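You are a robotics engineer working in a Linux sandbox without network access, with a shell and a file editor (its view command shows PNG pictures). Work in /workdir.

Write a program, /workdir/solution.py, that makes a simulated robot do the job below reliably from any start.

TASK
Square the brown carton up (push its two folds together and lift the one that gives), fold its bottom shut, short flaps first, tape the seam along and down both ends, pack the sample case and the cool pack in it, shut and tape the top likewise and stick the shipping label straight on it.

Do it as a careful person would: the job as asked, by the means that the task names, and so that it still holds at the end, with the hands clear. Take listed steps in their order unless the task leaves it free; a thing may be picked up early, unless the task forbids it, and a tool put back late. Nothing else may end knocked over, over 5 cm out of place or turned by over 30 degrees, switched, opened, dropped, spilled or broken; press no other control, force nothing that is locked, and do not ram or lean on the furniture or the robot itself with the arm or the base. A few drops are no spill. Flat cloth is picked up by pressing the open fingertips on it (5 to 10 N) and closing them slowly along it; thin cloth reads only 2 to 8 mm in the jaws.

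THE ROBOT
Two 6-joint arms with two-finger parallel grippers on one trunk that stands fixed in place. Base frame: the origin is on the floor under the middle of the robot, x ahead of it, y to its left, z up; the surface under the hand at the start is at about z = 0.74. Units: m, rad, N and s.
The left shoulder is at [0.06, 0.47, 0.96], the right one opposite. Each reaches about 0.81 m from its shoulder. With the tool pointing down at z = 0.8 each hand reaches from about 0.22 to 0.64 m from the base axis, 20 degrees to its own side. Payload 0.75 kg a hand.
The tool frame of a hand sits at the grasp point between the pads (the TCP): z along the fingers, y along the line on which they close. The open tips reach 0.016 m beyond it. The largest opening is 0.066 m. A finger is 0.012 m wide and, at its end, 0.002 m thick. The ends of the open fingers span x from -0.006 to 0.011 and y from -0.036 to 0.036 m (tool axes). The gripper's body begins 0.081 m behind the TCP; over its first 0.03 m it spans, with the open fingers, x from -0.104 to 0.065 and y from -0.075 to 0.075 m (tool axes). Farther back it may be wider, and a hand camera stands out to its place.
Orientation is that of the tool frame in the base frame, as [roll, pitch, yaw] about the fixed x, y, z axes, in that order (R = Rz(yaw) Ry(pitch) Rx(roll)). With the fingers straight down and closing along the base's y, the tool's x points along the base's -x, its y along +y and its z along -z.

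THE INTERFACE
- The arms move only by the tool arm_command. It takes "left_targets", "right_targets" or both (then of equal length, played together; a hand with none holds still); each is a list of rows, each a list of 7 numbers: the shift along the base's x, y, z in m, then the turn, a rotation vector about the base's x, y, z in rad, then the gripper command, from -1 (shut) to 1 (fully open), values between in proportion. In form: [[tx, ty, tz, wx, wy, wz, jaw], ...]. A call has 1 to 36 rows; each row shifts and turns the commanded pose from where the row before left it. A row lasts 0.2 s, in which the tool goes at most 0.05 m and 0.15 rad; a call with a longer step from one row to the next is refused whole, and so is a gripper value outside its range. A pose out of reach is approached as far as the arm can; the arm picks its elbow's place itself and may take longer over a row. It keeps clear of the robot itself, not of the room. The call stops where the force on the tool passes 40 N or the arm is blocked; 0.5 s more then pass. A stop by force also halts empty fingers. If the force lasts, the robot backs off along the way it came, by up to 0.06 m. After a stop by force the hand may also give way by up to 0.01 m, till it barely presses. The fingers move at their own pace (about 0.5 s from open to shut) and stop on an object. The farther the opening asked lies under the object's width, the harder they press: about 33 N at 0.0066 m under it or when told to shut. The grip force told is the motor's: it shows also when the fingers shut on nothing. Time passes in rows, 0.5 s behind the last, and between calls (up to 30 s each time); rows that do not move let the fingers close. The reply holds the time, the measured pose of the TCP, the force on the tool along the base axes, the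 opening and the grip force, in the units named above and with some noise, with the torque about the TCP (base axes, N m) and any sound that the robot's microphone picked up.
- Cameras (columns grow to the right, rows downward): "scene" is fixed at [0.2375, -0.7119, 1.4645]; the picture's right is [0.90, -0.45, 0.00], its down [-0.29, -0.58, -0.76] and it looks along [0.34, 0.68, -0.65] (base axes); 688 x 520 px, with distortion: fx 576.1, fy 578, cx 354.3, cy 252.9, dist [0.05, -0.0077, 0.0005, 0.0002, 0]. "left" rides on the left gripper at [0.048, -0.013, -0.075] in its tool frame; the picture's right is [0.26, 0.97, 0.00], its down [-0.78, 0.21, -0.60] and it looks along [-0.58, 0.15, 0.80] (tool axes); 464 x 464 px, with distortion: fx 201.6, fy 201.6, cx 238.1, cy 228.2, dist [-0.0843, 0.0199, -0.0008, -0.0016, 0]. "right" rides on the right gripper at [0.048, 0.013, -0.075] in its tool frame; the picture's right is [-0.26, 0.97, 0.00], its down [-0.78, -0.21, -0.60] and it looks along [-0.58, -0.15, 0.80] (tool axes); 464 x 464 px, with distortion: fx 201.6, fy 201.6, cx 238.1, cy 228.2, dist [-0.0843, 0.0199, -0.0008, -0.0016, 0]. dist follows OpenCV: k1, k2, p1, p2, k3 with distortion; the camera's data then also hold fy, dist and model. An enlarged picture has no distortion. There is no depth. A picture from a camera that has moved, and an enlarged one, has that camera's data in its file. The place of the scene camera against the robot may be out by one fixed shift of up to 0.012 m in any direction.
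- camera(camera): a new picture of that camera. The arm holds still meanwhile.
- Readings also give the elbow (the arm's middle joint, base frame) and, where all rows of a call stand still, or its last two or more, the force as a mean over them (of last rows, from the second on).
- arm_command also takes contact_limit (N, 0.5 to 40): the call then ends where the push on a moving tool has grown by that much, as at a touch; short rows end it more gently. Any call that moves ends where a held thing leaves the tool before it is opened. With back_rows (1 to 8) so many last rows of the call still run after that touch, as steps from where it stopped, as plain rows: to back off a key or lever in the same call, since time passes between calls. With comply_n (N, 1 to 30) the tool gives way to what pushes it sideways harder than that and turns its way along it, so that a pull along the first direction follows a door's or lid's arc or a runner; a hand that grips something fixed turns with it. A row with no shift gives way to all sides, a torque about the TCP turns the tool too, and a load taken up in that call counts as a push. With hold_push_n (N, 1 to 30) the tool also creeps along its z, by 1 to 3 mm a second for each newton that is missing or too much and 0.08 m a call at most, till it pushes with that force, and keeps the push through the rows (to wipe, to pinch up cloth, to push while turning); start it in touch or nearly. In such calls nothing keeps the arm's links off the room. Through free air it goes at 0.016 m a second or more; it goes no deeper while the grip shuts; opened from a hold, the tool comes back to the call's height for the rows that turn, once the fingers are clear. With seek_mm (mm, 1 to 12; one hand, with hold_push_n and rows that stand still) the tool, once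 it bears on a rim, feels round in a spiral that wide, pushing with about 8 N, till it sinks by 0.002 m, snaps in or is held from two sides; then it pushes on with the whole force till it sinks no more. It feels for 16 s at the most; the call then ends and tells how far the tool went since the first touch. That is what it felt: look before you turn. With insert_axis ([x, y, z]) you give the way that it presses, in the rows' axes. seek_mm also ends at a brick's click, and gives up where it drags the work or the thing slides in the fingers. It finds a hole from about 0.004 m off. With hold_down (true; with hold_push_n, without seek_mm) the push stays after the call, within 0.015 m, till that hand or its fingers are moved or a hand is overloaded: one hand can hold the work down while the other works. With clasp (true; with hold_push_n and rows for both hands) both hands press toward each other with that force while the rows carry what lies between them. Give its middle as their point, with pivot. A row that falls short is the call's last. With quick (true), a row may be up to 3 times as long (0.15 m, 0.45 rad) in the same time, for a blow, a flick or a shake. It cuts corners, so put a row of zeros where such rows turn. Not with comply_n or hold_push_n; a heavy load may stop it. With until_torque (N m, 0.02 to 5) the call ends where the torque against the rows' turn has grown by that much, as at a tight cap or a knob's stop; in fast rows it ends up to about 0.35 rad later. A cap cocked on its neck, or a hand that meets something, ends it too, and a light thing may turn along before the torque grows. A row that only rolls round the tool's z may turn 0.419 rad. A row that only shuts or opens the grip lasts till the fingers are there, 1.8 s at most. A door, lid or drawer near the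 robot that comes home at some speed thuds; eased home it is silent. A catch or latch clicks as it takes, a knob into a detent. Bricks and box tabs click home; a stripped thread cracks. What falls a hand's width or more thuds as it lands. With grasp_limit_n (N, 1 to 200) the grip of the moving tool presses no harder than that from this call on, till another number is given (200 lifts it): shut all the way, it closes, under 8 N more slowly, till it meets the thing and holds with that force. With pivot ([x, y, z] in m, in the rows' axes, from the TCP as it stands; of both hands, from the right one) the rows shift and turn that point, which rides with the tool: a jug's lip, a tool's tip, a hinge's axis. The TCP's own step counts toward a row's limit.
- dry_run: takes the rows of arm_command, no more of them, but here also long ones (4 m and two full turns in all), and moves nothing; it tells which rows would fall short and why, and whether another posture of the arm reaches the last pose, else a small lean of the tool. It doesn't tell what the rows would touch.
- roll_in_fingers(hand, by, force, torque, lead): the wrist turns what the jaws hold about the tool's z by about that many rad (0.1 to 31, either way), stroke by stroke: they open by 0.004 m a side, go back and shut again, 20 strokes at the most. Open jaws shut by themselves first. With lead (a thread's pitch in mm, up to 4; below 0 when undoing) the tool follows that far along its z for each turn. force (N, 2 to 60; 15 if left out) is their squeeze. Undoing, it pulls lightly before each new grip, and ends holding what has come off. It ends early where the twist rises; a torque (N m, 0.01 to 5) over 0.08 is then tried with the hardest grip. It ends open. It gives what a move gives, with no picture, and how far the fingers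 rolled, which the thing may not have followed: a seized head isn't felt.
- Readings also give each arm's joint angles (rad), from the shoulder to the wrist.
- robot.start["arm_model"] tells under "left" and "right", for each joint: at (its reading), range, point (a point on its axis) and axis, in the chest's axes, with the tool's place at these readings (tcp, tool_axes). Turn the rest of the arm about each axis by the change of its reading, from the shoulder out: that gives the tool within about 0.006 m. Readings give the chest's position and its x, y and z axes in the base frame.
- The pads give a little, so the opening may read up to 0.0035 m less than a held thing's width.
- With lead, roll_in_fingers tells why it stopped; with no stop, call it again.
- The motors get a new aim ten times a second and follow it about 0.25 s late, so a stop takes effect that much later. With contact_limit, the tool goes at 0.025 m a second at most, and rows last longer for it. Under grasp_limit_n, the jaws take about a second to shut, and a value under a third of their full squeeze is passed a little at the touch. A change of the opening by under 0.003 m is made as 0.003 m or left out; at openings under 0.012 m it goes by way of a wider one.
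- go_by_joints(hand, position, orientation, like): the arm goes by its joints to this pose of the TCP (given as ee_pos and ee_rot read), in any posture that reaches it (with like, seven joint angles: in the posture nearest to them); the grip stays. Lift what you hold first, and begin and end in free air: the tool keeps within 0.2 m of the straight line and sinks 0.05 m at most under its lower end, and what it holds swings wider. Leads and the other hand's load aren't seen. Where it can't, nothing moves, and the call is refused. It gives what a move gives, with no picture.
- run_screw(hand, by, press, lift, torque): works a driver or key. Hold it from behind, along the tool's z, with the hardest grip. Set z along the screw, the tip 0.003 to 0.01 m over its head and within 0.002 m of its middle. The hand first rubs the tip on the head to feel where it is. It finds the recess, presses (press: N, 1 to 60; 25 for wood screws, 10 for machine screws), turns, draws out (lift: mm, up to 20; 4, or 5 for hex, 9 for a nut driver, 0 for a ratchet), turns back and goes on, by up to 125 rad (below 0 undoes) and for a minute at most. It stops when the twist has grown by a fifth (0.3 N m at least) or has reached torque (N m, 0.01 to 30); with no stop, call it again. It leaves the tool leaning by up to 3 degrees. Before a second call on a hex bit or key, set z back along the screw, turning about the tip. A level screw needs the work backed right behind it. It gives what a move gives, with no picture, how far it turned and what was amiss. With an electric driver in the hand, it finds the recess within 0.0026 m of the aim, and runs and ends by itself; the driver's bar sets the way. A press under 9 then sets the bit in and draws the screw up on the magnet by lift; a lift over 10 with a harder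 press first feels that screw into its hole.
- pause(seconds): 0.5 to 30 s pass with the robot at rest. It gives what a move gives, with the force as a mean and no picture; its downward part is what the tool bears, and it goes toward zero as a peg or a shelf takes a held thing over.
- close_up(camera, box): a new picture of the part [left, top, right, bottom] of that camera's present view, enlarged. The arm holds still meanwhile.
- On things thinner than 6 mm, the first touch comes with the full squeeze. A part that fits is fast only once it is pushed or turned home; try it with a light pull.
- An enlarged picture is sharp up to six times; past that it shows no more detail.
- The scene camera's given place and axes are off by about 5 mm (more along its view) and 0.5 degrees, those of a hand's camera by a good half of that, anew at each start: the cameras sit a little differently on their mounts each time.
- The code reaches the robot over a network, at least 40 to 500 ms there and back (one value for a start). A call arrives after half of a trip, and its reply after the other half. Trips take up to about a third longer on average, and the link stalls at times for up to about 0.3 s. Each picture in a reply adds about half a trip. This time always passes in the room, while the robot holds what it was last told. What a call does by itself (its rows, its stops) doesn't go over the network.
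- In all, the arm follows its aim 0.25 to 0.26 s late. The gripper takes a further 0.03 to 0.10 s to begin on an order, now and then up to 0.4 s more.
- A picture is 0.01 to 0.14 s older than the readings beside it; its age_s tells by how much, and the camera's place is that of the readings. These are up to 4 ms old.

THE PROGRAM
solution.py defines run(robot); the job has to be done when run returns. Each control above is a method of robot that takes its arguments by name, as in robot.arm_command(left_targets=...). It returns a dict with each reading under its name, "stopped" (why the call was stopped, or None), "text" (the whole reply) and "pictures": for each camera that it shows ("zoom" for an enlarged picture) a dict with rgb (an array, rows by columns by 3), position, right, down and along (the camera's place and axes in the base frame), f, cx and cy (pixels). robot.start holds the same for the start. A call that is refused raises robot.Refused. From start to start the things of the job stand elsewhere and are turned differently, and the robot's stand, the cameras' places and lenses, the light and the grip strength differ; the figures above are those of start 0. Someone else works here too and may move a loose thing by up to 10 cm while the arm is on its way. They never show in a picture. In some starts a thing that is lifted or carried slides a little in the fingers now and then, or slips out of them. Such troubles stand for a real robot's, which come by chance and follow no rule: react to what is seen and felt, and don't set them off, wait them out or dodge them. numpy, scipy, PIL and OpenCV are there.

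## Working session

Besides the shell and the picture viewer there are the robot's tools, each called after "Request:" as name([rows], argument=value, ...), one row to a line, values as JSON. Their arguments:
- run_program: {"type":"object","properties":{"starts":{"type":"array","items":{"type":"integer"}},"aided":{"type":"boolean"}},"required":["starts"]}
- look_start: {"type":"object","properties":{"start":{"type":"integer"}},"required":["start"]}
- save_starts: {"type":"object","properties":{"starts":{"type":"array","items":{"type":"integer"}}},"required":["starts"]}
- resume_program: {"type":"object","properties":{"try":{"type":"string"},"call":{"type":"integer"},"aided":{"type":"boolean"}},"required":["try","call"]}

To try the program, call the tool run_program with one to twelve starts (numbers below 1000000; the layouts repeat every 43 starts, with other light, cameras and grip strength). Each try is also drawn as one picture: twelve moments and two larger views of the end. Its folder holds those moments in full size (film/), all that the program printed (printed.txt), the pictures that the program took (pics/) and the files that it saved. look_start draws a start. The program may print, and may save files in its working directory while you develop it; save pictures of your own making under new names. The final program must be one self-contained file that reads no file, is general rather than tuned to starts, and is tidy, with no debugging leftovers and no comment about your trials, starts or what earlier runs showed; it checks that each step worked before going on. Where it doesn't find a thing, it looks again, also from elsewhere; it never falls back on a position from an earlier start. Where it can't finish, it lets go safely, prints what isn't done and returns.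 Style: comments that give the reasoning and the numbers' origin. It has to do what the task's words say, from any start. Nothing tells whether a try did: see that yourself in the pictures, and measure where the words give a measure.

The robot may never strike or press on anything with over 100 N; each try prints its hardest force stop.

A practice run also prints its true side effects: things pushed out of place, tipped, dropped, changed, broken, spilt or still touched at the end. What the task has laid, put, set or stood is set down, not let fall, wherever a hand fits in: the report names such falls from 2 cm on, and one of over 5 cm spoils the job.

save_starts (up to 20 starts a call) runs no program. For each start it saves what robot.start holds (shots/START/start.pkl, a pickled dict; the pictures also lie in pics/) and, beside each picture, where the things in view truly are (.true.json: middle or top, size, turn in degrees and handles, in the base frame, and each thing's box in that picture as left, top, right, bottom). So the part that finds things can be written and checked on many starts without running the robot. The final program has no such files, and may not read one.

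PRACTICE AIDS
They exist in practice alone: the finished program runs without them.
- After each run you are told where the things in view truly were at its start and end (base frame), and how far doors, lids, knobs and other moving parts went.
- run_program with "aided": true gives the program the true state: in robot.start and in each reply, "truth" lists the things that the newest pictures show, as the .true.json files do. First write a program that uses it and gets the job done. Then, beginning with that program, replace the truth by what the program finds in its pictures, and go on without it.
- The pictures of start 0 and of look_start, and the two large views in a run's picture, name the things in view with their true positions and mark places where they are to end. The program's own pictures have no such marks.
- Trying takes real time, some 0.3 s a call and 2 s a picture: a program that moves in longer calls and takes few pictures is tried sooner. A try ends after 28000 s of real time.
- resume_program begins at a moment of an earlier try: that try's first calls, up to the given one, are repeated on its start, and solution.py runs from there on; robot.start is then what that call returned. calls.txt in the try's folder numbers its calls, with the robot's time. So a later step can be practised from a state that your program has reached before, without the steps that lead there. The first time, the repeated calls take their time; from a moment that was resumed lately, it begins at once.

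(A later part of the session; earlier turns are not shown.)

```bash
cd /workdir && cat src/50_carton.py
```

```text
# ---------------------------------------------------------------- opening, turning and shifting the carton

# Where the carton is closed and taped, its seam pointing at the robot: farther off the gun does not reach the far
# wall, nearer by it has no room between the near wall and the trunk.
BENCH = placed(0.385, -0.135, TABLE, rad(-2))
# There, but turned so that each hand can come straight at one of its ends.
ASKEW = placed(0.375, -0.13, TABLE, rad(-75))
# The crease about which the right wall rises, in the axes of the flat carton.
HINGE = V(0.1, 0, 0.004)
# How the carton is opened: its corner angle, the left hand's push, the right one's toward it and along the wall (N).
OPENING = ((2, 6, 8, 0), (10, 13, 15, 0), (22, 11, 13, 0), (40, 4, 5, 2), (48, 2, 2, 4), (80, 2, 2, 4), (92, 3, 2, 7))


def left_stop(roll, x, z, corner, force=0):
    """The shut left fingers as a stop at the left fold, in the axes of the flat carton. They lean out of the way
    of the wall as that rises."""
    tilt = np.interp(corner, (40, 80, 92), (20, 40, 50))
    return tip_at(V(x, 0, z), rx(rad(roll)) @ lean(tilt, 0, -1), SHUT, force * X)


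def claw_at(x, z, push=ZERO):
    """The outer finger of the open right hand at the right fold. It leans, as the fold opens only under an edge."""
    R = lean(22, 180) @ rz(-SQUARE)
    return tip_at(V(x, 0, z) - 0.033 * R[:, 1] * np.sign(R[0, 1]), R, OPEN, push)


def lifting(hinge, corner, slide=0, squeeze=0, down=0, beyond=0):
    """The claw on the arc of the right fold: it pushes toward the left fold, and along the wall to stay hooked in."""
    wall = V(np.cos(rad(corner)), 0, np.sin(rad(corner)))
    x, _, z = hinge + slide * X + (WIDTH + beyond) * wall
    return claw_at(x, z, -squeeze * unit(LENGTH * X + WIDTH * wall) - down * wall)


def squaring_ways(slide, corner):
    """The ways that each hand may take if the carton slides this far to make room for the left one."""
    stops = ((-0.12, 0.09, corner), (-0.118, 0.002, corner), (slide - 0.115, 0.016, 92), (slide - 0.13, 0.05, 90), (slide - 0.17, 0.12, 86))
    outside = lifting(HINGE + 0.02 * X, corner)
    return dict(left={roll: [left_stop(roll, *stop) for stop in stops] for roll in (0, -16, 16)},
                right={0: [outside.but(shift=0.08 * Z), outside.but(shift=-0.007 * Z), lifting(HINGE, max(corner, 40)),
                           lifting(HINGE, 92, slide), lifting(HINGE, 134, slide)]})


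def turning_path(start, end, corners, lift):
    """Poses from one stance to another, with the lowest corner so far off the table in between."""
    between = [start.toward(end, f) for f in np.linspace(0, 1, 7)]
    return [start] + [pose.but(shift=(TABLE + lift - (pose @ corners)[:, 2].min()) * Z) for pose in between] + [end]


class CartonWork(Cell):

    def take_stock(self):
        """After a mishap, see from several sides which state the carton is in."""
        carton, views, fits = self.carton, [self.view(name) for name in CAMERAS], []
        for h in HANDS:
            if not self.arm[h].held:
                views += filter(None, [self.view_from_elsewhere(h, carton.pose.p, 0.35)])
                self.rest(h)
        for state in carton.variants():
            carton.state = state
            fits.append((self.measure(carton, views), carton.state))
        # A later variant has more freedom, so it has to fit clearly better.
        best = max(share for share, _ in fits)
        carton.state = next(state for share, state in fits if share >= best - 0.03)
        if best:
            carton.former = []

    def clearance(self, spots):
        """How far the carton would be from the other things at these spots; what is lower than 15 mm does not count."""
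        outline = np.vstack([corners for _, corners in self.carton.shape(self.carton.x)])
        low, high = [f(self.carton.spot.inv() @ outline, 0) for f in (np.min, np.max)]
        rim = V(*[(x, y, 0.015) for x in np.linspace(low[0], high[0], 7) for y in np.linspace(low[1], high[1], 7)])
        return self.gaps([(spot @ rim, np.zeros(len(rim))) for spot in spots], [self.carton]).min()

    def squaring_room(self, spot):
        """The margin that the hands have for squaring the carton at a spot, and the slide that gives it."""
        return max(((min(max(self.rate(h, [spot @ pose for pose in way], [self.carton])[0] for way in ways.values())
                         for h, ways in squaring_ways(slide, deg(self.carton.x[3])).items()), slide) for slide in (0.08, 0.11, 0.04, 0)),
                   key=lambda t: min(t[0], 0.12))

    def lay_out(self):
        """Turn and drag the flat carton to where both hands have room to work on it, unless it lies there."""
        for _ in range(5):
            here = self.carton.spot
            best = (self.squaring_room(here)[0] + 0.04, here, here)
            turns = [placed(*here.p, yaw) for yaw in rad((-95, -85, -75)) if abs(yaw - here.yaw) > rad(7)]
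            routes = [(turned, placed(x, here.p[1] + dy, TABLE, turned.yaw)) for turned in [here] + turns
                      for x in np.arange(0.33, 0.44, 0.02) for dy in np.arange(-0.06, 0.07, 0.02)]
            for turned, spot in sorted(routes, key=lambda route: 3 * apart(here, route[0]) + apart(*route)):
                if best[0] < 0.13 and self.clearance(dense([here, turned, spot])[1:]) > min(0.005, self.clearance([here]) - 0.002):
                    best = max(best, (self.squaring_room(spot)[0] - 0.02 * (turned is not here), turned, spot), key=lambda t: t[0])
            _, turned, spot = best
            if spot is here:
                return
            self.drag(*((spot, WIDTH / 2) if turned is here else (turned, 0.22)))

    def drag(self, spot, x):
        """The fingertips grip card better than the table does, so it follows them: straight if they press on its
        middle, and round its middle if they press on its end."""
        carton = self.carton
        bearing = deg(np.arctan2(*(carton.spot @ (x * X) - self.arm['right'].shoulder)[1::-1]) - carton.x[2])
        presses = {(tilt, y): tip_at(V(x, y, 0.012), lean(tilt, bearing, -1), OPEN) for y in (0, -0.04) for tilt in (10, 25, 35)}
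        chosen = self.approach(carton, lambda: carton.spot, right={
            choice: [press.but(shift=0.09 * Z), press, carton.spot.inv() @ spot @ press] for choice, press in presses.items()})
        press = presses[chosen['right']]
        self.settle(dict(right=carton.spot @ press.but(shift=0.03 * Z)))
        self.confirm(carton)
        self.settle(dict(right=carton.spot @ press.but(shift=0.015 * Z)))
        press = press.but(shift=self.feel(dict(right=carton.spot @ press))['right'] * Z)
        self.bear(dict(right=[carton.spot.toward(spot, f) @ press.but(push=-12 * Z) for f in (0, 0.15, 0.4, 0.7, 1, 1)]), 7, jam=0.04)
        self.move(dict(right=[spot @ press, spot @ press.but(shift=0.09 * Z)]))
        carton.put(spot)
        self.find(carton)

    def square(self):
        """Push the two folds together and lift the right one, then fold it well over so that it springs back square."""
        carton = self.carton
        if abs(carton.x[3] - SQUARE) < rad(20):
            return
        if carton.x[3] < rad(12):
            self.lay_out()
        slide = self.squaring_room(carton.spot)[1]
        roll = self.approach(carton, lambda: carton.spot, **squaring_ways(slide, deg(carton.x[3])))['left']
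        spot, start, stop_at = carton.spot, max(2, deg(carton.x[3])), partial(left_stop, roll)
        outside = lifting(HINGE + 0.02 * X, start)

        def go(step, **ways):
            self.move({h: [spot @ pose for pose in way] for h, way in ways.items()}, step=step)

        def off(h, pose):
            return spot.inv() @ (self.read(h) @ (TIP * Z)) - pose @ (TIP * Z)

        def tips():
            return off('left', stop_at(0, 0, start)), off('right', claw_at(0, 0))

        def meet_fold(height):
            """Nudge the carton against the left hand. More than a touch would bend the arm off the fold's height."""
            self.settle(dict(left=spot @ stop_at(-0.118, low, start), right=spot @ outside.but(shift=(height + 0.005) * Z)), step=0.008)
            rise = 0
            for x in (0.015, 0.008, 0.002, -0.002, -0.005, -0.008, -0.011, -0.014, -0.017):
                pose = lifting(HINGE + V(x, 0, height), start)
                go(0.005, right=[pose.but(shift=rise * Z)])
                lag = off('right', pose)
                rise -= 0.7 * lag[2]
                if x < 0 and lag[0] - tips()[0][0] - 0.118 > 0.0045:
                    return True
            return False

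        def open_to(corners):
            ways = dict(left=[], right=[])
            for corner in corners:
                push, squeeze, down = [np.interp(max(corner, 2 * start - 4), *np.transpose(OPENING)[[0, k]]) for k in (1, 2, 3)]
                moved = slide * np.interp(corner, (max(40, start), 84), (0, 1))
                ways['left'].append(stop_at(x + moved, low + np.interp(corner, (40, 48, 80, 92), (0, 0.006, 0.01, 0.014)), corner, push))
                ways['right'].append(lifting(hinge, corner, moved, squeeze, down))
            go(0.005 if corners[-1] < 30 else 0.01, **ways)

        # The folds are only 7 mm thick, so the hands feel for the table.
        self.settle(dict(left=spot @ stop_at(-0.118, 0.02, start), right=spot @ outside.but(shift=0.012 * Z)))
        self.confirm(carton)
        felt = self.feel(dict(left=spot @ stop_at(-0.118, 0, start), **dict(right=spot @ claw_at(0.265, 0)) if start < 6 else {}))
        low, height = felt['left'] + 0.0005, felt.get('right', 0) + 0.0005
        if max(abs(low), abs(height)) > 0.008:
            raise Trouble('the fingers did not come down on the table beside the carton')
        # Met above its hinge while the left one is met below, the right fold is the one that gives.
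        for _ in range(5):
            go(0.008, left=[stop_at(-0.118, low + 0.008, start)], right=[outside.but(shift=(height + 0.012) * Z)])
            self.trim(*HANDS)
            if not meet_fold(height):
                height -= 0.003
                continue
            left, right = tips()
            x, hinge = left[0], V(right[0] - WIDTH * np.cos(rad(start)), 0, HINGE[2] + height)
            open_to([start, start + 8, start + 20])
            if norm(np.subtract(*tips())) < norm(left - right) - 0.0035:
                break
            open_to([start])
            height += 0.002
        else:
            raise Trouble('neither fold gives')
        open_to([corner for corner in (40, 48, 56, 64, 72, 80, 86, 92) if corner > start + 20])
        go(0.015, left=squaring_ways(slide, start)['left'][roll][-2:] + [stop_at(slide - 0.22, 0.24, 60)],
           right=[lifting(hinge, corner, slide, 1, 8) for corner in (98, 103)])
        go(0.01, right=[lifting(hinge, corner, slide, 1, 5) for corner in (110, 118, 126, 134)])
        self.pause(8)       # the creases set with time
        go(0.01, right=[lifting(hinge, corner, slide, beyond=beyond) for corner, beyond in (
            (126, 0.002), (116, 0.003), (106, 0.004), (96, 0.006), (86, 0.012), (76, 0.03), (72, 0.08))])
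        carton.put(spot.but(shift=spot.R @ X * (slide - 0.007)))
        carton.expect(corner=(90, 20))
        if not self.look(carton) or abs(carton.x[3] - SQUARE) > rad(20):
            raise Trouble('the carton has not opened up square')

    def clasp(self, stance, spots, wall, lift=0.015):
        """Clasp the carton between the shut fingertips of both hands and take it into a stance, at most a quarter turn
        away, at the first of the spots that leaves the hands room. wall is the one that faces left."""
        carton = self.carton
        (box, half), = carton.bounds()
        corners = carton.pose.inv() @ box @ block(ZERO, half)
        outward = dict(left=OUTWARD[wall], right=-OUTWARD[wall])

        def path(spot):
            return turning_path(carton.pose, carton.frame(np.r_[spot.p[:2], spot.yaw, carton.x[3:]], stance), corners, lift)

        def clasps(h, spot):
            # The fingers point at the wall's middle and, half way through the turn, downward.
            n, poses = outward[h], path(spot)
            down = frame(n, x=-poses[len(poses) // 2].R[2])[:, 0]
            for slant, swing, side in product((35, 25, 45), (0, -15, 15, -30, 30), (-1, 1)):
                toward = rot(n * rad(swing)) @ down
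                R = frame(toward * np.sin(rad(slant)) - n * np.cos(rad(slant)), x=side * toward)
                if slant < 40 or side < 0:
                    yield tip_at(n * (REACH[wall] + BOARD / 2 + 0.006 * np.sin(rad(slant))) - 0.01 * Z * (wall == LEFT), R)

        def way(h, clasp, spot):
            clear, poses = clasp.but(shift=0.03 * outward[h]), path(spot)
            return [(poses[0] @ clear).but(shift=0.06 * Z), poses[0] @ clear] + [pose @ clasp for pose in poses[::2]] + [poses[-1] @ clear]

        best = (-np.inf, None, None)
        for spot in spots:
            if self.clearance([spot]) > min(0, self.clearance([carton.spot]) - 0.002):
                rated = {h: max(((self.rate(h, way(h, c, spot), [carton])[0], c) for c in clasps(h, spot)), key=lambda t: min(t[0], 0.15))
                         for h in HANDS}
                best = max(best, (min(room for room, _ in rated.values()), spot, rated), key=lambda t: t[0])
                if best[0] > 0.1:
                    break
        _, spot, rated = best
        if not rated:
            raise Trouble('there is no room to turn the carton')
        clasp = {h: rated[h][1] for h in HANDS}
        self.approach(carton, lambda: carton.pose, **{h: {0: [carton.pose.inv() @ p for p in way(h, clasp[h], spot)]} for h in HANDS})
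        poses = path(spot)
        self.settle({h: [poses[0] @ clasp[h].but(shift=gap * outward[h]) for gap in (0.03, 0.015)] for h in HANDS})
        self.confirm(carton)
        poses, carton.former = path(spot), [carton.state]
        carton.put(spot)
        carton.expect(stance)
        # 6 N hold the carton against turning between the tips; more would shear it.
        pressed = {h: clasp[h].but(push=-6 * outward[h]) for h in HANDS}
        self.move({h: poses[0] @ pressed[h] for h in HANDS}, step=0.005)
        self.move({h: [pose @ pressed[h] for pose in poses[1:]] for h in HANDS}, step=0.012, turn=0.07)
        self.move({h: [poses[-1] @ clasp[h].but(shift=gap * outward[h]) for gap in (0, 0.03)] for h in HANDS}, step=0.01)
        self.rest(*HANDS)
        if not self.look(carton):
            raise Trouble('the carton has not come along')
        carton.former = []

    def bottom_up(self):
        carton = self.carton
        if carton.stance == 'tube':
            here = placed(*carton.pose.p[:2], TABLE, carton.x[2])
            carton.expect(corner=(deg(carton.x[3]), 10), upper=(0, 2), lower=(0, 2))
            self.clasp('legs', [ASKEW, here] + [here.toward(placed(0.37, y, TABLE, rad(-85)), 0.7) for y in (here.p[1], -0.13)], NEAR)

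    def tip(self, stance):
        """One of the two quarter turns, toward the robot, that bring the taped bottom down."""
        carton = self.carton
        if carton.stance != stance:
            self.clasp(stance, [placed(0.39, y, TABLE, 0) for y in (-0.13, -0.11, -0.15, -0.09, -0.17, -0.07, -0.19, -0.05)], LEFT)
        if stance == 'over':
            carton.expect('upright', upper=(0, 3), lower=(90, 0.5))

    def shift(self, flap, spots, lift):
        """Take the carton through some spots by one of its standing flaps."""
        carton, n = self.carton, OUTWARD[flap]
        pinches = {(tilt, side): Pose(n * REACH[flap] + 0.04 * Z, rot(n * rad(tilt)) @ frame(-Z, y=side * n), jaw_for(0.035))
                   for tilt in (0, 20, -20) for side in (1, -1)}

        def path():
            return [spot.but(shift=(carton.rim.p[2] - TABLE + lift) * Z) for spot in dense([carton.spot] + spots, 2)]

        pinch = pinches[self.approach(carton, lambda: carton.rim, right={
            choice: [pinch.but(shift=0.07 * Z), pinch] + [carton.rim.inv() @ pose @ pinch for pose in path()[::2]]
            for choice, pinch in pinches.items()})['right']]
        self.ease('right', carton.rim @ pinch)
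        self.grip('right', SHUT, 20)
        if self.width('right') < 0.001:
            raise Trouble('the flap is not between the fingers')
        self.move(dict(right=[pose @ pinch.but(jaw=SHUT) for pose in path()]), step=0.012, turn=0.08)
        carton.put(spots[-1])
        self.settle(dict(right=carton.rim @ pinch.but(jaw=SHUT)), step=0.01)
        self.grip('right', pinch.jaw)
        self.move(dict(right=carton.rim @ pinch.but(shift=0.08 * Z)))
        self.rest('right')
        self.find(carton)

    def stands_at(self, goal, within, degrees):
        return norm(self.carton.x[:2] - goal.p[:2]) < within and abs(self.carton.x[2] - goal.yaw) < rad(degrees)

    def bring(self, goal, within=0.01, degrees=3):
        """On its legs the carton is lifted by a long flap and turned where it has room; upright it is slid by a short one.
        Folded flaps give no hold, so then it is clasped."""
        carton = self.carton
        for _ in range(4):
            if self.stands_at(goal, within, degrees):
                return
            if carton.upper[NEAR if carton.stance == 'upright' else RIGHT] > 15:
                self.clasp(carton.stance, [goal], LEFT, 0.015 * (carton.stance == 'legs'))
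            elif carton.stance == 'upright':
                self.shift(NEAR, [goal], 0)
            elif abs(carton.x[2] - goal.yaw) < rad(20):
                self.shift(RIGHT, [goal], 0.015)
            else:
                turns = [[placed(*goal.p + dy * Y, a) for a in (carton.x[2], goal.yaw)] for dy in (0, 0.03, -0.03, 0.06, -0.06)]
                self.shift(RIGHT, max(turns, key=lambda spots: self.clearance(dense(spots, 6))) + [goal], 0.02)
        raise Trouble('the carton does not stay in its place')
```

```bash
cd /workdir && cat src/60_flaps.py src/65_packing.py
```

```text
# ---------------------------------------------------------------- folding the flaps
# Poses are in the axes of the carton's rim. A flap springs back by four tenths of the angle that it was folded to.

LONG_FLAP = dict(left=LEFT, right=RIGHT)


def on_flap(flap, angle, radius, R, force=0, gap=0, aside=ZERO, face=1):
    """Shut fingertips on the outer (1) or inner face of a flap that is folded in by an angle, at a radius from its hinge."""
    n, a = OUTWARD[flap], rad(angle)
    hinge = n * REACH[flap] - BOARD * Z * (flap in (NEAR, FAR)) + aside
    along, out = Z * np.cos(a) - n * np.sin(a), face * (n * np.cos(a) + Z * np.sin(a))
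    return touching(hinge + radius * along + out * (BOARD / 2 + gap), out, R, SHUT, -force * out)


def folding_force(angle):
    """A crease resists with up to 0.3 N m."""
    return np.interp(angle, (-20, 10, 40, 100, 137), (1, 2, 3.5, 5, 7))


def astride(flap, choice, angle, gap=0):
    """The open hand astride a short wall, the inner finger on its flap. Turned this way, the gripper stays outside
    the long flaps. At 128 degrees, shutting the jaws to 30 mm folds the flap on to 148."""
    tilt, side = choice
    R = lean(np.interp(angle, (40, 110), (42, tilt)), 180 * (flap == FAR)) @ rz(side * SQUARE)
    pose = on_flap(flap, angle, np.interp(angle, (85, 128), (0.045, 0.05)), R, folding_force(angle) * (not gap), gap)
    return pose.but(shift=-0.033 * R[:, 1] * np.sign(R[2, 1]), jaw=OPEN)


def on_near_flap(azimuth, angle, gap=0):
    """The sample case stops this flap at 116 degrees."""
    angle = min(angle, 116)
    return on_flap(NEAR, angle, 0.045, lean(48, azimuth, -1), folding_force(angle) * (not gap), gap, 0.02 * Y)


def on_far_flap(tilt, angle, gap=0):
    R = lean(np.interp(angle, (0, 70), (tilt, 15)), 90) @ rz(-SQUARE)
    return on_flap(FAR, angle, 0.045, R, folding_force(angle) * (not gap), gap)


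def on_long_flap(h, azimuth, angle, gap=0):
    R = lean(np.interp(angle, (-35, 90), (55, 40)), azimuth)
    return on_flap(LONG_FLAP[h], angle, np.interp(angle, (0, 90), (0.062, 0.05)), R, folding_force(angle) * (not gap), gap, -0.01 * X)


class FlapWork(CartonWork):

    def on_rim(self, **ways):
        return {h: [self.carton.rim @ pose for pose in way] for h, way in ways.items()}

    def splay(self):
        """Bend the long flaps outward: the gripper is wider than the room between them."""
        carton = self.carton

        def inside(h, R, angle, radius, force=0, gap=0):
            return on_flap(LONG_FLAP[h], -angle, radius, R, force, gap, -0.045 * X, face=-1)

        def way(h, R):
            return [inside(h, R, *s) for s in ((0, 0.12, 0, 0.022), (0, 0.06, 0, 0.022), (10, 0.06, 1, 0.008), (30, 0.058, 2),
                                               (50, 0.055, 2), (68, 0.055, 3), (50, 0.06), (35, 0.07, 0, 0.005), (25, 0.14))]

        leans = dict(left=[(36, -65), (42, -65), (36, -50), (26, -65), (32, -90)], right=[(30, 90), (36, 75)])
        chosen = self.approach(carton, lambda: carton.rim, **{h: {c: way(h, lean(*c)) for c in leans[h]} for h in HANDS})
        ways = self.on_rim(**{h: way(h, lean(*chosen[h])) for h in HANDS})
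        self.settle({h: ways[h][:2] for h in HANDS}, step=0.012)
        self.move({h: ways[h][2:6] for h in HANDS}, step=0.008)
        self.pause(6)
        self.move({h: ways[h][6:] for h in HANDS}, step=0.015)
        carton.expect(upper=((0, 0, -32, -32), (3, 3, 15, 15)))
        self.find(carton)
        if carton.upper[LEFT:].max() > -15:
            raise Trouble('a long flap has not been bent outward')

    def fold_short_flaps(self, on, choices, aside, last):
        """Both at once, so that the pushes cancel, and as deep as they go, so that they stay nearly shut.
        Tells the ways off them."""
        carton = self.carton
        angles = (10, 25, 40, 55, 70, 85, 100, 115, last - 5, last)
        chosen = self.approach(carton, lambda: carton.rim, **{h: {
            c: [on[h](c, 0, 0.022).but(shift=aside[h]), on[h](c, 0, 0.022)] + [on[h](c, a) for a in angles[::3]] for c in choices[h]}
            for h in HANDS})
        self.settle(self.on_rim(**{h: [on[h](chosen[h], 0, 0.022)] for h in HANDS}))
        self.bear(self.on_rim(**{h: [on[h](chosen[h], a) for a in angles] for h in HANDS}), 5)
        return self.on_rim(**{h: [on[h](chosen[h], *s) for s in ((100, 0.001), (80, 0.01), (70, 0.03), (75, 0.09))] for h in HANDS})

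    def fold_bottom_ends(self):
        """The long flaps pass over a short one only if that stays within 8 degrees of shut."""
        carton = self.carton
        self.bring(ASKEW, 0.025, 15)
        leaving = self.fold_short_flaps(dict(left=partial(astride, NEAR), right=partial(astride, FAR)),
                                        {h: list(product((26, 30), (1, -1))) for h in HANDS},
                                        dict(left=V(-0.02, 0, 0.04), right=V(0.02, 0, 0.04)), 128)
        deepest = {h: self.goal(h) for h in HANDS}
        self.move({h: [pose.but(jaw=jaw_for(width), push=-4 * Z) for width in (0.055, 0.045, 0.036, 0.029)]
                   for h, pose in deepest.items()}, grasp_limit_n=14)
        self.pause(15)
        self.move({h: pose.but(push=ZERO) for h, pose in deepest.items()}, grasp_limit_n=200)
        self.move(leaving, step=0.012)
        carton.expect(corner=(90, 3), upper=((86, 86, 0, 0), (8, 8, 3, 3)))
        self.find(carton)
        if carton.upper[:LEFT].min() < 79:
            raise Trouble('a short flap stands open')

    def fold_long_flaps(self, hands, press):
        """Fold them shut and keep pressing on them. The hand that is not named holds the carton meanwhile."""
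        carton = self.carton

        def way(h, azimuth):
            start = carton.upper[LONG_FLAP[h]]
            return [on_long_flap(h, azimuth, start, 0.05).but(shift=0.04 * Z), on_long_flap(h, azimuth, start, 0.02)] + [
                on_long_flap(h, azimuth, angle) for angle in np.linspace(start + 12, 88, 7)]

        azimuths = dict(left=(-75, -60), right=(90, 75))
        chosen = self.approach(carton, lambda: carton.rim, **{h: {a: way(h, a) for a in azimuths[h]} for h in hands})
        ways = self.on_rim(**{h: way(h, chosen[h]) for h in hands})
        self.settle({h: ways[h][1] for h in hands})
        self.bear({h: ways[h][2:] for h in hands}, 4)
        self.move(self.on_rim(**{h: [on_long_flap(h, chosen[h], 90).but(push=-press * Z)] for h in hands}), step=0.005)
        for h in hands:
            if self.read(h).p[2] > self.goal(h).p[2] + 0.012:
                raise Trouble('the %s long flap does not shut' % h)
            carton.x[4 + LONG_FLAP[h]] = SQUARE

    def close_bottom(self):
        self.bring(BENCH)
        self.fold_long_flaps(HANDS, 8)
        self.leave_long_flaps()

    def close_top(self):
        """The near flap does not go deep enough to stay shut, so the left hand stays on it, and holds the carton by it."""
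        carton = self.carton
        self.bring(placed(*BENCH.p, 0))
        leaving = self.fold_short_flaps(dict(left=on_near_flap, right=on_far_flap), dict(left=(-18, -26, -35), right=(25, 32, 40)),
                                        dict(left=V(-0.02, 0.02, 0.04), right=V(0.005, -0.06, 0.04)), 140)
        self.move(dict(left=self.goal('left').but(push=-18 * Z)), step=0.005)
        self.pause(15)
        self.move(dict(right=leaving['right']), step=0.012)
        carton.expect(upper=((110, 84, *carton.upper[LEFT:]), (5, 5, 5, 5)))
        self.fold_long_flaps(['right'], 15)
        self.move(dict(left=leaving['left']), step=0.012)
        self.fold_long_flaps(['left'], 8)
        self.leave_long_flaps()

    def leave_long_flaps(self):
        carton = self.carton
        self.pause(10)
        self.move(self.on_rim(**{h: [on_long_flap(h, 82 * -self.arm[h].side, *s) for s in ((70, 0.001), (50, 0.001), (35, 0.06))]
                                 for h in HANDS}), step=0.012)
        carton.expect(corner=(90, 1), upper=((86, 86, 50, 50), (2, 2, 15, 15)))
        self.find(carton)
        if carton.upper[LEFT:].min() < 30:
            raise Trouble('a long flap stands open')


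# ---------------------------------------------------------------- packing

# The left hand cannot reach into the carton and the right one not the tray, so things change hands on the table here.
RELAY = V(0.275, -0.11)
BEHIND_RELAY = placed(0.47, -0.135, TABLE, 0)
FLOOR = HEIGHT - 0.0065         # below the rim
ITEM_SLIP = (0.006, 0.0005, 0.006, 0.01, 0.15, 0.01)


def to_relay(item):
    return [placed(*RELAY, TABLE + item.half[2] + z, -SQUARE) for z in (0.06, 0.02, 0)]


def takes(grasp):
    """The ways down to an item, either way round."""
    return {turn: [take.but(shift=0.08 * Z), take] for turn in (0, np.pi) for take in [placed(0, 0, 0, turn) @ grasp.but(jaw=OPEN)]}


class Packing(FlapWork):

    def open_top(self):
        self.bring(BEHIND_RELAY)
        self.splay()

    def pick(self, h, item, grasps, way):
        """Take an item by one of the grasps that can then take it along the way."""
        options = {(k, turn): take for k, grasp in enumerate(grasps) for turn, take in takes(grasp).items()
                   if self.rate(h, [pose @ grasp for pose in way], [item, self.carton])[0] > 0}
        if not options:
            raise Trouble('the %s hand does not reach where the %s is to go' % (h, item.name))
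        k, turn = self.approach(item, lambda: item.pose, (h, 'scene'), **{h: options})[h]
        self.settle({h: item.pose @ options[k, turn][1].but(shift=0.04 * Z)})
        self.confirm(item, (h, 'scene'))
        take = item.pose @ options[k, turn][1]
        self.ease(h, take)
        self.grip(h, SHUT, 20)
        self.check_grip(h, item)
        self.hold(h, item, grasps[k].but(jaw=SHUT))
        self.move({h: take.but(shift=0.035 * Z, jaw=SHUT)}, step=0.015)

    def put(self, h, way, opening=0.066):
        """Set down what the hand holds, along a way given as poses of the item."""
        item, grasp = self.arm[h].held
        self.travel(h, way[0] @ grasp, self.rate(h, [pose @ grasp for pose in way], [self.carton])[1])
        self.measure_held(h, ITEM_SLIP)
        grasp = self.arm[h].held[1]
        self.settle({h: [pose @ grasp for pose in way[:-1]]}, step=0.015)
        self.bear({h: [pose @ grasp for pose in dense(way[-2:])[1:]]}, 2, jam=0.012)
        self.check_grip(h, item)
        self.release(h, opening)
        item.put(way[-1])
        item.x[3] = way[-1].p[2] - item.half[2]
        self.move({h: [pose @ grasp.but(jaw=jaw_for(opening)) for pose in way[-2::-1]]}, step=0.02)

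    def put_items_down(self):
        for h, arm in self.arm.items():
            if arm.held and isinstance(arm.held[0], Item):
                self.put(h, to_relay(arm.held[0]))

    def packed(self, item):
        return np.abs(self.carton.rim.inv() @ item.pose.p)[:2].max() < 0.06

    def stow(self, item, x, y, roll):
        """The fingers are thick, so the hand leans away from the wall that the item goes next to."""
        carton, grasp = self.carton, Pose((item.half[2] - 0.002) * Z, lean(0, 0, -1))
        self.put_items_down()
        self.rest(*HANDS)
        self.find(item)
        if not self.packed(item):
            self.bring(BEHIND_RELAY, 0.025, 8)
            room = max(self.rate('right', [item.pose @ pose for pose in take], [item])[0] for take in takes(grasp).values())
            if room < 0.12 and norm(item.x[:2] - RELAY) > 0.02:
                slanted = [Pose((item.half[2] - 0.008) * Z, lean(tilt, 0, side)) for side in (-1, 1) for tilt in (25, 35, 45)]
                self.pick('left', item, slanted, to_relay(item))
                self.put('left', to_relay(item))
                self.rest('left')
            self.find(carton)
            low = item.half[2] + item.half[1] * abs(np.sin(rad(roll))) - FLOOR
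            way = [carton.rim @ Pose(V(x, y, low + z), rx(rad(roll)))
                   for y, z, roll in ((-0.02, 0.18, max(0, roll)), (y, 0.045, roll), (y, 0, roll))]
            self.pick('right', item, [grasp], way)
            self.put('right', way, 0.06)
            item.x[3] = carton.rim.p[2] - FLOOR
            if not self.look(item, ('right',)) or not self.packed(item):
                raise Trouble('the %s is not seen in the carton' % item.name)
        self.things.remove(item)
```

```bash
cd /workdir && cat src/70_tape.py src/75_label.py src/85_job.py src/90_run.py; cat dev/debug.py
```

```text
# ---------------------------------------------------------------- taping
# The gun stands on its edge in the plane of the seam and is drawn toward the robot: up the far wall, along the top,
# down the near wall. Its slope is the angle by which the handle leans from the upright toward the robot.

GUN_GRASP = Pose(V(-0.042, -0.017, -0.008), lean(0, 0, -1), SHUT)
GUN_SLIP = (0.005, 0.0005, 0.003, 0.02, 0.1, 0.12)
ROLLER = 0.0124
WALL = LENGTH / 2 + BOARD + ROLLER      # where the roller's axis is when it touches a short wall
TOP = BOARD / 2 + ROLLER                # and when it touches the shut long flaps
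# For each short wall: the gun's slope, the roller's lever below the grip (m) and the torque of the gun's weight (N m).
AT_WALL = {FAR: (-10, 0.174, -0.05), NEAR: (55, 0.132, 0.25)}


def standing_up(lying, turn):
    """Poses that stand the gun on its edge while its nose rests on the table; lifted flat, it pivots in the fingers.
    A turn about the nose keeps the wrist off its limit."""
    nose, roller = Gun.roller - 0.029 * Z, drum(*Gun.roller[:2], 0.012, -0.029, 0.026)
    poses = [Pose(lying @ nose - R @ nose, R) for f in np.linspace(0, 1, 7)
             for R in [lying.R @ rz(rad(turn * f)) @ ry(rad(30 * f)) @ rx(rad(80 * f))]]
    return [pose.but(shift=(TABLE - (pose @ roller)[:, 2].min()) * Z) for pose in poses]


def gun_ways(lying, grasp):
    return {turn: [pose @ grasp for pose in poses + [poses[-1].but(shift=0.1 * Z)]]
            for turn in (0, -15, -30, -45, -60) for poses in [standing_up(lying, turn)]}


class Taping(Packing):
    gun_place = None        # where the gun belongs, while it is away from there
    bias = ZERO             # where the roller is reckoned to be less where it is, in the axes of the rim

    def hold_gun(self, grasp, lifted):
        self.hold('right', self.gun, grasp, 3.0 if lifted else 2.0, 0.03 * X if lifted else grasp.p, Gun.roller)

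    def take_gun(self):
        gun, take = self.gun, GUN_GRASP.but(jaw=jaw_for(0.05))
        turn = self.approach(gun, lambda: gun.pose, ('right', 'scene'), right={
            turn: [take.but(shift=0.1 * Z), take] + [gun.pose.inv() @ pose for pose in way[::2] + way[-1:]]
            for turn, way in gun_ways(gun.pose, GUN_GRASP).items()})['right']
        self.settle(dict(right=gun.pose @ take.but(shift=0.05 * Z)))
        self.confirm(gun, ('right', 'scene'))
        self.ease('right', gun.pose @ take)
        self.grip('right', SHUT)
        self.check_grip('right', gun)
        self.gun_place, way = self.gun_place or gun.pose, gun_ways(gun.pose, GUN_GRASP)[turn]
        self.hold_gun(GUN_GRASP, False)
        self.move(dict(right=way[:-1]), step=0.02, turn=0.08)
        self.hold_gun(GUN_GRASP, True)
        self.move(dict(right=way[-1]))
        self.measure_held('right', GUN_SLIP)

    def return_gun(self):
        gun, arm = self.gun, self.arm['right']
        if self.gun_place and not arm.held:
            self.find(gun)
            if apart(gun.pose, self.gun_place) > 0.035:
                self.take_gun()
        if self.gun_place and arm.held:
            rated = {turn: self.rate('right', way[::-2]) for turn, way in gun_ways(self.gun_place, arm.held[1]).items()}
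            turn = max(rated, key=lambda turn: min(rated[turn][0], 0.15))
            self.travel('right', gun_ways(self.gun_place, arm.held[1])[turn][-1], rated[turn][1])
            self.measure_held('right', GUN_SLIP)
            way = gun_ways(self.gun_place, arm.held[1])[turn][-2::-1]
            self.settle(dict(right=way[0].but(shift=0.02 * Z)))
            self.move(dict(right=way[0]), step=0.005)
            self.hold_gun(arm.held[1], False)
            self.move(dict(right=way[1:]), step=0.02, turn=0.08)
            self.release('right', 0.055)
            gun.put(self.gun_place)
            self.move(dict(right=self.goal('right').but(shift=0.1 * Z)))
            self.find(gun, ('right', 'scene'))
            if apart(gun.pose, self.gun_place) > 0.035:
                raise Trouble('the tape gun is not back in its place')
        self.gun_place = None

    def gun_at(self, x, z, slope, push=(0, 0), twist=0):
        """The tool's pose for the roller's axis at (x, z) from the rim, twisted on about the grip by some degrees.
        A gun that has slipped out of its plane is turned back into it as far as the wrist allows."""
        arm, rim = self.arm['right'], self.carton.rim
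        seam = placed(*(rim @ (V(x, 0, z) + self.bias)), np.clip(rim.yaw, rad(-5), 0))
        gun, slip = seam.R @ ry(-rad(slope)) @ np.column_stack([-Z, X, -Y]), rotvec(arm.held[1].R @ GUN_GRASP.R.T)
        for share in (1, 0.66, 0.33, 0):
            R = gun @ rot(slip * V(share, share, 1)) @ GUN_GRASP.R
            pose = Pose(seam.p - R @ (arm.held[1].inv() @ Gun.roller), rot(seam.R @ Y * rad(twist)) @ R, SHUT,
                        seam.R @ V(push[0], 0, push[1]))
            if arm.follow([pose], arm.q)[1] > 0.04:
                break
        return pose

    def roll_on_wall(self, wall, heights):
        """Press the roller on a short wall and roll through the heights. The tape takes from 4 N on, and the handle
        gives in the fingers by up to 25 degrees, so the hand twists on until the wrist's torque shows 5 N. The soft arm
        is kept in its place meanwhile, and with it the roller. Tells the least force, and the last twist and shift."""
        (slope, lever, weight), end = AT_WALL[wall], OUTWARD[wall][0]
        twist, shift, forces = 0, ZERO, []
        for z in heights:
            for push in [5] * 2 if forces else [2, 4] + [5] * 10:
                pose = self.gun_at(end * WALL, z, slope, (-end * push, 0), end * twist)
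                self.move(dict(right=pose.but(shift=shift)), step=0.005, turn=0.06)
                shift = np.clip(shift + 0.7 * (pose.p - self.read('right').p), -0.012, 0.012)
                force = (-end * self.twist('right') - weight) / lever
                if force > 4.9 or twist >= 28:
                    break
                twist += 1.5 if push < 5 or forces else 3
            forces.append(force)
        return min(forces), end * twist, shift

    def roll_on_top(self, stops, level):
        """A millimetre makes 2 N here, so the level is taken from where the hand comes to rest."""
        for x in stops:
            pose = self.gun_at(x, level, 3, (0, -10))
            self.move(dict(right=pose), step=0.008)
            level += self.read('right').p[2] - pose.p[2]
            if abs(level - TOP) > 0.012:
                raise Trouble('the roller is not on the carton')
        return level

    def run_tape(self):
        carton, at = self.carton, self.gun_at
        tilt = 48 if carton.stance == 'legs' else 42

        def straddle(z, force=0, back=0):
            return carton.rim @ tip_at(V(-0.078, 0, z + 0.006 * np.sin(rad(tilt))), lean(tilt, -28), OPEN, V(back, 0, -force))

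        def beside(z, force=0, y=0.05):
            return carton.rim @ tip_at(V(0.02, y, z + 0.0045), lean(48, -75, -1), SHUT, -force * Z)

        def go(step, **ways):
            self.move(ways, step=step, turn=0.06)

        # With a finger on each, the left hand holds the long flaps shut and the carton in its place.
        self.approach(carton, lambda: carton.rim, ('scene', 'left'), left={0: [carton.rim.inv() @ straddle(z) for z in (0.1, 0)]})
        self.settle(dict(left=straddle(0.055)))
        go(0.005, left=[straddle(z, force) for z, force in ((0.025, 3), (0.012, 6), (0.003, 8), (0.002, 14))])
        if self.read('left').p[2] > self.goal('left').p[2] + 0.008:
            raise Trouble('the long flaps do not shut')
        carton.expect(upper=(90, 1))
        self.confirm(carton, ('scene', 'left'))
        go(0.005, left=self.goal('left').but(push=carton.rim.R @ V(3, 0, -14)))

        # The hanging gun sags by 4 mm less than the arm's model says.
        self.bias = V(0, 0, -0.004)
        way = [at(0.145, -0.04, -10).but(shift=-0.1 * Y), at(0.14, -0.05, -10), at(WALL, -0.05, -10, twist=20), at(WALL, 0, -10, twist=20),
               at(0.1, TOP, -3), at(-0.1, TOP, 3), at(-0.13, TOP, 55), at(-0.125, -0.06, 55, twist=-20), at(-WALL, -0.06, 28)]
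        self.travel('right', way[0], self.rate('right', way, [carton])[1])
        self.settle(dict(right=at(0.142, -0.055, -10)), step=0.015)
        self.measure_held('right', GUN_SLIP)
        self.settle(dict(right=at(0.13, -0.052, -10)), step=0.01)
        far, _, _ = self.roll_on_wall(FAR, np.linspace(-0.052, -0.006, 4))

        # The roller cannot climb round an edge under load, so it is lifted round.
        go(0.005, right=[at(WALL, -0.003, -10), at(WALL, TOP + 0.008, -5)], left=self.goal('left').but(push=-14 * Z))
        self.measure_held('right', GUN_SLIP)
        self.settle(dict(right=at(0.093, TOP + 0.008, 0)))
        level = self.roll_on_top((0.093, 0.093, 0.09, 0.06), TOP)
        self.measure_held('right', GUN_SLIP)
        level = self.roll_on_top((0.04, 0, -0.035), level)

        # The tape holds the flaps now; the left hand makes way and holds the carton from the side.
        self.move(dict(left=[straddle(0.002), straddle(0.04), straddle(0.08).but(shift=0.14 * Y, jaw=SHUT)]))
        way = [beside(0.08, y=0.13), beside(0.02), beside(0)]
        self.travel('left', way[0], self.rate('left', way, [carton])[1])
        self.settle(dict(left=way[1]))
        go(0.005, left=[beside(0.002), beside(0.002, 16)])
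        level = self.roll_on_top((-0.07, -0.097), level)
        go(0.005, right=[at(-0.097, level, 3), at(-0.102, level + 0.006, 3)])
        go(0.03, right=[at(-0.115, TOP + 0.008, 35), at(-0.132, TOP, 55)])
        self.measure_held('right', GUN_SLIP)
        self.settle(dict(right=at(-0.13, -0.009, 55)), step=0.005)
        near, twist, shift = self.roll_on_wall(NEAR, np.linspace(-0.009, -0.06, 4))

        # Raising the handle brings the blade against the wall.
        for slope in (42, 36, 30, 25, 20):
            if not self.heard('snap'):
                go(0.03, right=at(-WALL, -0.06, slope, (3, 0), twist + 2).but(shift=shift))
        go(0.015, right=at(-0.15, -0.05, 30))
        if min(far, near) < 4.2:
            raise Trouble('the tape has not been pressed on the end walls')

    def tape_seam(self):
        if not self.stands_at(BENCH, 0.015, 4):
            self.return_gun()
            self.bring(BENCH)
        if not self.arm['right'].held:
            self.take_gun()
        self.run_tape()
        self.let_go()


# ---------------------------------------------------------------- the label

def label_pinch(pitch, azimuth):
    """The left fingers above and below the label's near left corner, which overhangs the feeder."""
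    return Pose(V(-0.049, 0.038, 0), lean(90 - pitch, azimuth) @ rz(SQUARE), SHUT)


class Labelling(Taping):

    def peel_label(self):
        label = self.label

        def way(pitch, azimuth):
            pinch = label_pinch(pitch, azimuth).but(jaw=jaw_for(0.03))
            back = pinch.but(shift=-0.04 * pinch.R[:, 2])
            return [back.but(shift=0.06 * Z), back, pinch] + [
                pinch.but(shift=V(x, 0, z), jaw=SHUT) for x, z in ((-0.005, 0.012), (-0.015, 0.03), (-0.03, 0.07), (-0.04, 0.11))]

        pitch, self.azimuth = self.approach(label, lambda: label.pose, ('scene', 'left'), left={
            (p, a): way(p, a) for a in (-75, -60, -45, -30) for p in (10, 16, 22)})['left']
        way = [label.pose @ pose for pose in way(pitch, self.azimuth)]
        self.settle(dict(left=way[1]))
        self.settle(dict(left=way[2]), step=0.01)
        self.grip('left', SHUT, 20)
        self.move(dict(left=way[3:]), step=0.006)

    def stick_label(self):
        carton, pinch = self.carton, label_pinch(4, self.azimuth)
        self.find(carton)
        place = carton.rim @ placed(0, 0.02, BOARD / 2, 0)

        def held(x, z):
            return place @ pinch.but(shift=V(x, 0, z))

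        def dab(x, y, z, force=0):
            return place @ tip_at(V(x, y, z + 0.002), lean(30, 90), SHUT, -force * Z)

        self.travel('left', held(0.013, 0.09), self.rate('left', [held(0.013, 0.09), held(0, 0.014)], [carton])[1])
        self.settle(dict(left=held(0.013, 0.05)))
        # The far end droops and lands first; drawing back as the hand sinks lays the rest without a buckle.
        self.move(dict(left=[held(0.012, 0.036), held(0.005, 0.025), held(0.001, 0.014)]), step=0.004)
        self.travel('right', dab(0.045, 0, 0.06), self.rate('right', [dab(0.045, 0, 0.06), dab(0.045, 0, 0), dab(-0.045, 0, 0)], [carton])[1])
        self.settle(dict(right=dab(0.045, 0, 0.015)))
        self.move(dict(right=[dab(0.045, 0, 0), dab(0.045, 0, 0, 6)]), step=0.005)
        self.grip('left', jaw_for(0.012))
        pose = self.goal('left')
        self.move(dict(left=[pose.but(shift=-0.05 * pose.R[:, 2]), pose.but(shift=0.05 * Z - 0.1 * pose.R[:, 2])]), step=0.008)
        # Stroking would drag the carton along, so the label is dabbed down strip by strip.
        self.move(dict(right=[dab(x, 0, z, force) for x in np.linspace(0.045, -0.05, 7)
                              for z, force in ((0.008, 0), (0, 0), (0, 6), (0, 0), (0.008, 0))][3:] + [dab(-0.05, -0.05, 0.08)]), step=0.008)

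    def label_carton(self):
        self.peel_label()
        self.stick_label()


# ---------------------------------------------------------------- the job

class Job(Labelling):

    def steps(self):
        """Each step begins by seeing how things stand, so it can be taken again if it goes wrong."""
        return [('find the things', self.survey),
                ('square the carton up', self.square),
                ('turn it bottom up', self.bottom_up),
                ("fold the bottom's short flaps", self.fold_bottom_ends),
                ("fold the bottom's long flaps", self.close_bottom),
                ('tape the bottom', self.tape_seam),
                ('put the tape gun back', self.return_gun),
                ('tip the carton on its end', partial(self.tip, 'end')),
                ('stand it upright', partial(self.tip, 'over')),
                ('open its top wide', self.open_top),
                ('pack the cool pack', partial(self.stow, self.pack, -0.015, 0.037, 18)),
                ('pack the sample case', partial(self.stow, self.case, -0.025, -0.028, -8)),
                ('fold the top shut', self.close_top),
                ('tape the top', self.tape_seam),
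                ('put the tape gun back', self.return_gun),
                ('stick the label on', self.label_carton),
                ('take the hands away', partial(self.rest, *HANDS))]

    def recover(self):
        with suppress(Trouble):
            self.let_go()
            if self.carton.seen:
                self.take_stock()

    def attempt(self, what, step):
        for _ in range(4):
            try:
                step()
                return True
            except Trouble as trouble:
                print('Could not %s: %s.' % (what, trouble))
                self.recover()
        return False

    def give_up(self):
        for step in (self.put_items_down, self.return_gun, self.let_go):
            with suppress(Trouble):
                step()


def run(robot):
    cv2.setNumThreads(1)
    job = Job(robot)
    steps = job.steps()
    for done, (what, step) in enumerate(steps):
        if not job.attempt(what, step):
            job.give_up()
            print('Not done: %s.' % '; '.join(what for what, _ in steps[done:]))
            return
    print('The carton is packed, taped and labelled.')

# ======== debug harness
import sys, pickle, time, types, os, io, traceback
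np.set_printoptions(precision=3, suppress=True, linewidth=200)
_m=sys.modules.setdefault('sol',types.ModuleType('sol'))
def _register():
    for k,v in list(globals().items()):
        if isinstance(v,type) and k[0].isupper() and v.__module__==Pose.__module__ and k!='Rotation': setattr(_m,k,v)
    for v in list(vars(_m).values()):
        if isinstance(v,type): v.__module__='sol'
def mm(v): return re.sub(r' +',' ',str(np.round(np.asarray(v)*1e3).astype(int))).replace('[ ','[')
def ints(v): return re.sub(r' +',' ',str(np.round(np.asarray(v)).astype(int))).replace('[ ','[')
NAMES={'carton':'brown carton','tape gun':'red tape gun'}
class DJob(Job):
    verbose=False; moved=None
    def __init__(s,robot):
        s.n=0; s.T={}; s.fresh={}; s.npic=0; s.hist=[]; s.note(robot.start); super().__init__(robot)
    def note(s,r):
        if r.get('truth') is not None and (r.get('truth') or not s.fresh):
            s.fresh={t['name'].replace('brown carton ',''):t for t in r['truth']}; s.T.update(s.fresh)
    def state(s): return {k:v for k,v in s.__dict__.items() if k not in('robot','hist','verbose')}|{'reply':{k:v for k,v in s.reply.items() if k!='pictures'}}
    def call(s,name,**k):
        r=super().call(name,**k); s.n+=1; s.note(r)
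        s.hist.append((s.n,name,k,{a:b for a,b in r.items() if a not in('pictures','truth')}))
        if name in('camera','close_up'): s.npic+=1
        why=(r.get('stopped') or '')+' '.join(l for l in r['text'].split('\n') if 'out of reach' in l)
        if why and 'as was asked' not in why: print('  STOP',s.n,why[:160])
        for l in r['text'].split('\n'):
            if 'heard' in l and 'rip' not in l: print('  [%d]'%s.n,l[:100])
        return r
    def move(s,ways,**k):
        r=super().move(ways,**k)
        if s.verbose and k.get('step')!=.048: s.show('mv',['right'] if 'right' in ways and s.arm['right'].held else list(ways))
        return r
    def errors(s,thing):
        t=s.T.get(NAMES.get(thing.name,thing.name))
        if not t: return ''
        if thing is s.carton:
            if thing.stance=='tube': return 'e%s %.1f'%(mm(thing.x[:2]-t['centre'][:2]),deg(wrap(thing.x[2]-rad(t['yaw']))))+' | '+s.flaps()
            try: l,r=[V(*s.T[k+' wall']['centre']) for k in HANDS]
            except KeyError: return ''
            return 'e%s %.1f'%(mm(thing.pose.p-(l+r)/2),deg(wrap(thing.x[2]-np.arctan2(*(r-l)[1::-1]),np.pi)))+' | '+s.flaps()
        return 'e%s %.1f'%(mm(thing.pose.p-t['centre']),deg(wrap(thing.x[2]-rad(t['yaw']+90*(thing is s.label)),np.pi)))
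    def flaps(s):
        o=''
        for k,t in sorted(s.T.items()):
            if 'now' in t and abs(t['now'])>=1 and k not in ('right wall','left wall'): o+=''.join(w[0] for w in k.split()[:2])+':%d '%(t['now'] if k!='back wall' else 180-t['now'])
        return o
    def measure(s,thing,views,*a,**k):
        t=s.T.get(NAMES.get(thing.name,thing.name))
        if t and thing.seen and thing is not s.carton and norm(thing.x[:2]-t['centre'][:2])>.03: s.moved!=thing.name and setattr(s,'moved',thing.name) is None and print('  MOVED',thing.name,mm(V(*t['centre'][:2])-thing.x[:2]))
        x0=thing.x.copy(); was=thing.seen
        FITS.clear(); t0=time.process_time(); ok=super().measure(thing,views,*a,**k); f=FITS[-1] if FITS else None
        x=thing.x
        if ok and was and norm(x[:2]-x0[:2])>.03: print('  JUMP',thing.name,mm(x[:2]-x0[:2]))
        print('  [%d] %s %s %s'%(s.n,'saw' if ok else 'MISSED',thing.name,''.join(w.eye.name[0] for w in views)),' '.join('%.2f/%d'%(f.share,f.met) for f in FITS),
              (mm(x[:2])+' %.0f '%deg(x[2])+(ints(deg(x[3:8]))+' ' if thing is s.carton else '')+s.errors(thing)) if ok else '')
        LOOKS.append(pickle.dumps(dict(n=s.n,ok=ok,thing=thing,fit=f,pictures=[(w.eye.name,w.n,w.q) for w in views],optics=s.optics,T=s.T)))
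        return ok
    def view(s,name):
        w=super().view(name); w.n=s.n; return w
    def rate(s,h,way,skip=()):
        r=super().rate(h,way,skip); s.last_rate=getattr(s,'last_rate',[])[-30:]+[r[0]]; return r
    def approach(s,thing,origin,cameras=CAMERAS,**o):
        c=super().approach(thing,origin,cameras,**o)
        print('  approach',{h[0]:(k,int(100*s.rate(h,[origin()@p for p in o[h][k]],[thing])[0])) for h,k in c.items()}); return c
    def roller(s):
        a=s.arm['right']; T=s.read('right'); G=T@a.held[1].inv(); K=s.carton.rim
        o='est%s s%.0f'%(mm(K.inv()@(G@Gun.roller)),deg(np.arctan2(G.R[0,0],-G.R[2,0])))
        g=s.fresh.get('red tape gun')
        try:
            c=V(*g['centre']); d=unit(V(*g['handles'][0])-c); w=-T.R[:,2]; w=unit(w-d*(w@d)); e=np.cross(w,d); u=-.984*d+.178*e; v=-.178*d-.984*e
            l,r=[V(*s.T[k+' wall']['centre']) for k in HANDS]; Kt=Pose((l+r)/2+HEIGHT/2*Z,K.R)
            o+=' true%s s%.0f'%(mm(Kt.inv()@(c+Gun.roller[0]*u+Gun.roller[1]*v)),deg(np.arctan2(u[0],-u[2])))
        except (KeyError,TypeError): pass
        return o+' T%.2f w%.0f'%(s.twist('right'),1e3*s.width('right'))
    def measure_held(s,h,*a,**k):
        ok=super().measure_held(h,*a,**k); f=FITS[-1]; th,g=s.arm[h].held
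        print('  [%d] held %.2f/%d d%s %s'%(s.n,f.share,f.met,mm(f.x[:3]),ints(deg(f.x[3:]))),s.roller() if th is s.gun else ''); return ok
    def roll_on_wall(s,*a):
        r=super().roll_on_wall(*a); print('  [%d] WALL %.1f tw%.0f sh%s'%(s.n,r[0],r[1],mm(r[2]))); return r
    def recover(s):
        print('  RETRY',s.n,np.round(getattr(s,'last_rate',[])[-4:],2)); s.show(); s.pic(); v=s.verbose; s.verbose=False; super().recover(); s.verbose=v
    def pic(s,cam='scene'): return s.call('camera',camera=cam)['pictures'][cam]
    def zoom_at(s,p,half=0.2):
        c=SCENE[0]; d=np.asarray(p)-c['position']; z=d@c['along']
        u=c['cx']+c['f']*(d@c['right'])/z; v=c['cy']+c['f']*(d@c['down'])/z; w=half*c['f']/z
        try: s.call('close_up',camera='scene',box=[int(b) for b in (max(0,u-w*1.33),max(0,v-w),min(688,u+w*1.33),min(520,v+w))])
        except s.robot.Refused: pass
    def show(s,tag='',hands=HANDS):
        o='  [%d] %s'%(s.n,tag)
        if hands==['right'] and s.arm['right'].held and s.arm['right'].held[0] is s.gun: return print(o,s.roller(),'rip'*s.heard('rip'))
        for h in hands:
            r=s.read(h); g=s.goal(h); o+=' |%s%s e%s F%s w%.0f'%(h[0],mm(r.p),mm(r.p-g.p),ints(s.reply[h+'_contact_force']),1e3*s.width(h))
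        c=s.fresh.get('brown carton')
        print(o,('C%s y%d t%s '%(mm(c['centre']),c['yaw'],c['tilt'])+s.flaps()) if c else '')
FITS=[]; LOOKS=[]; SCENE=[]
_fit=Fit.__init__
def _init(self,*a,**k): _fit(self,*a,**k); FITS.append(self)
Fit.__init__=_init
RESUME=None; UNTIL=99; VERBOSE=(); SNAP=(6,7,8,11,12,14,16)
def extra(b):
    if UNTIL<99: return
    for h in HANDS:
        for k in range(2): b.view_from_elsewhere(h,b.carton.pose.p,.25)
        b.rest(h)
def run(robot):
    cv2.setNumThreads(1); sys.stdout=open('log.txt','w',buffering=1); _register(); states={}; first=0
    if RESUME:
        old=pickle.load(open(f'/workdir/runs/{RESUME[0]}/states.pkl','rb')); first=RESUME[1]
        states={k:v for k,v in old.items() if k=='scene' or k<first}; SCENE.append(old['scene'])
        b=DJob.__new__(DJob); b.__dict__.update(pickle.loads(old[first])); b.robot=robot; b.hist=[]; b.npic=0
    else:
        b=DJob(robot); SCENE.append({k:v for k,v in robot.start['pictures']['scene'].items() if k!='rgb'})
    states['scene']=SCENE[0]; t0=time.time()
    try:
        for i,(what,step) in enumerate(b.steps()):
            if i<first: continue
            states[i]=pickle.dumps(b.state()); print('== %d %s (call %d, t %.0f, real %.0f)'%(i,what,b.n,b.reply['t'],time.time()-t0))
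            if i>=UNTIL: break
            b.verbose=i in VERBOSE
            if not b.attempt(what,step): b.verbose=False; b.give_up(); raise Trouble('gave up')
            b.verbose=False
            if i in SNAP: b.zoom_at(b.carton.pose.p,.15)
        else:
            states[i+1]=pickle.dumps(b.state()); print('== %d ALL DONE (call %d, t %.0f, real %.0f)'%(i+1,b.n,b.reply['t'],time.time()-t0))
        extra(b)
    except Trouble as e:
        print('TROUBLE',b.n,e,np.round(getattr(b,'last_rate',[])[-6:],2)); b.show(); b.pic(); b.pic('left'); b.pic('right')
    except Exception: print('CRASH',traceback.format_exc()[-900:])
    finally:
        pickle.dump(b.hist,open('hist.pkl','wb')); pickle.dump(states,open('states.pkl','wb')); pickle.dump(LOOKS,open('looks.pkl','wb'))
```

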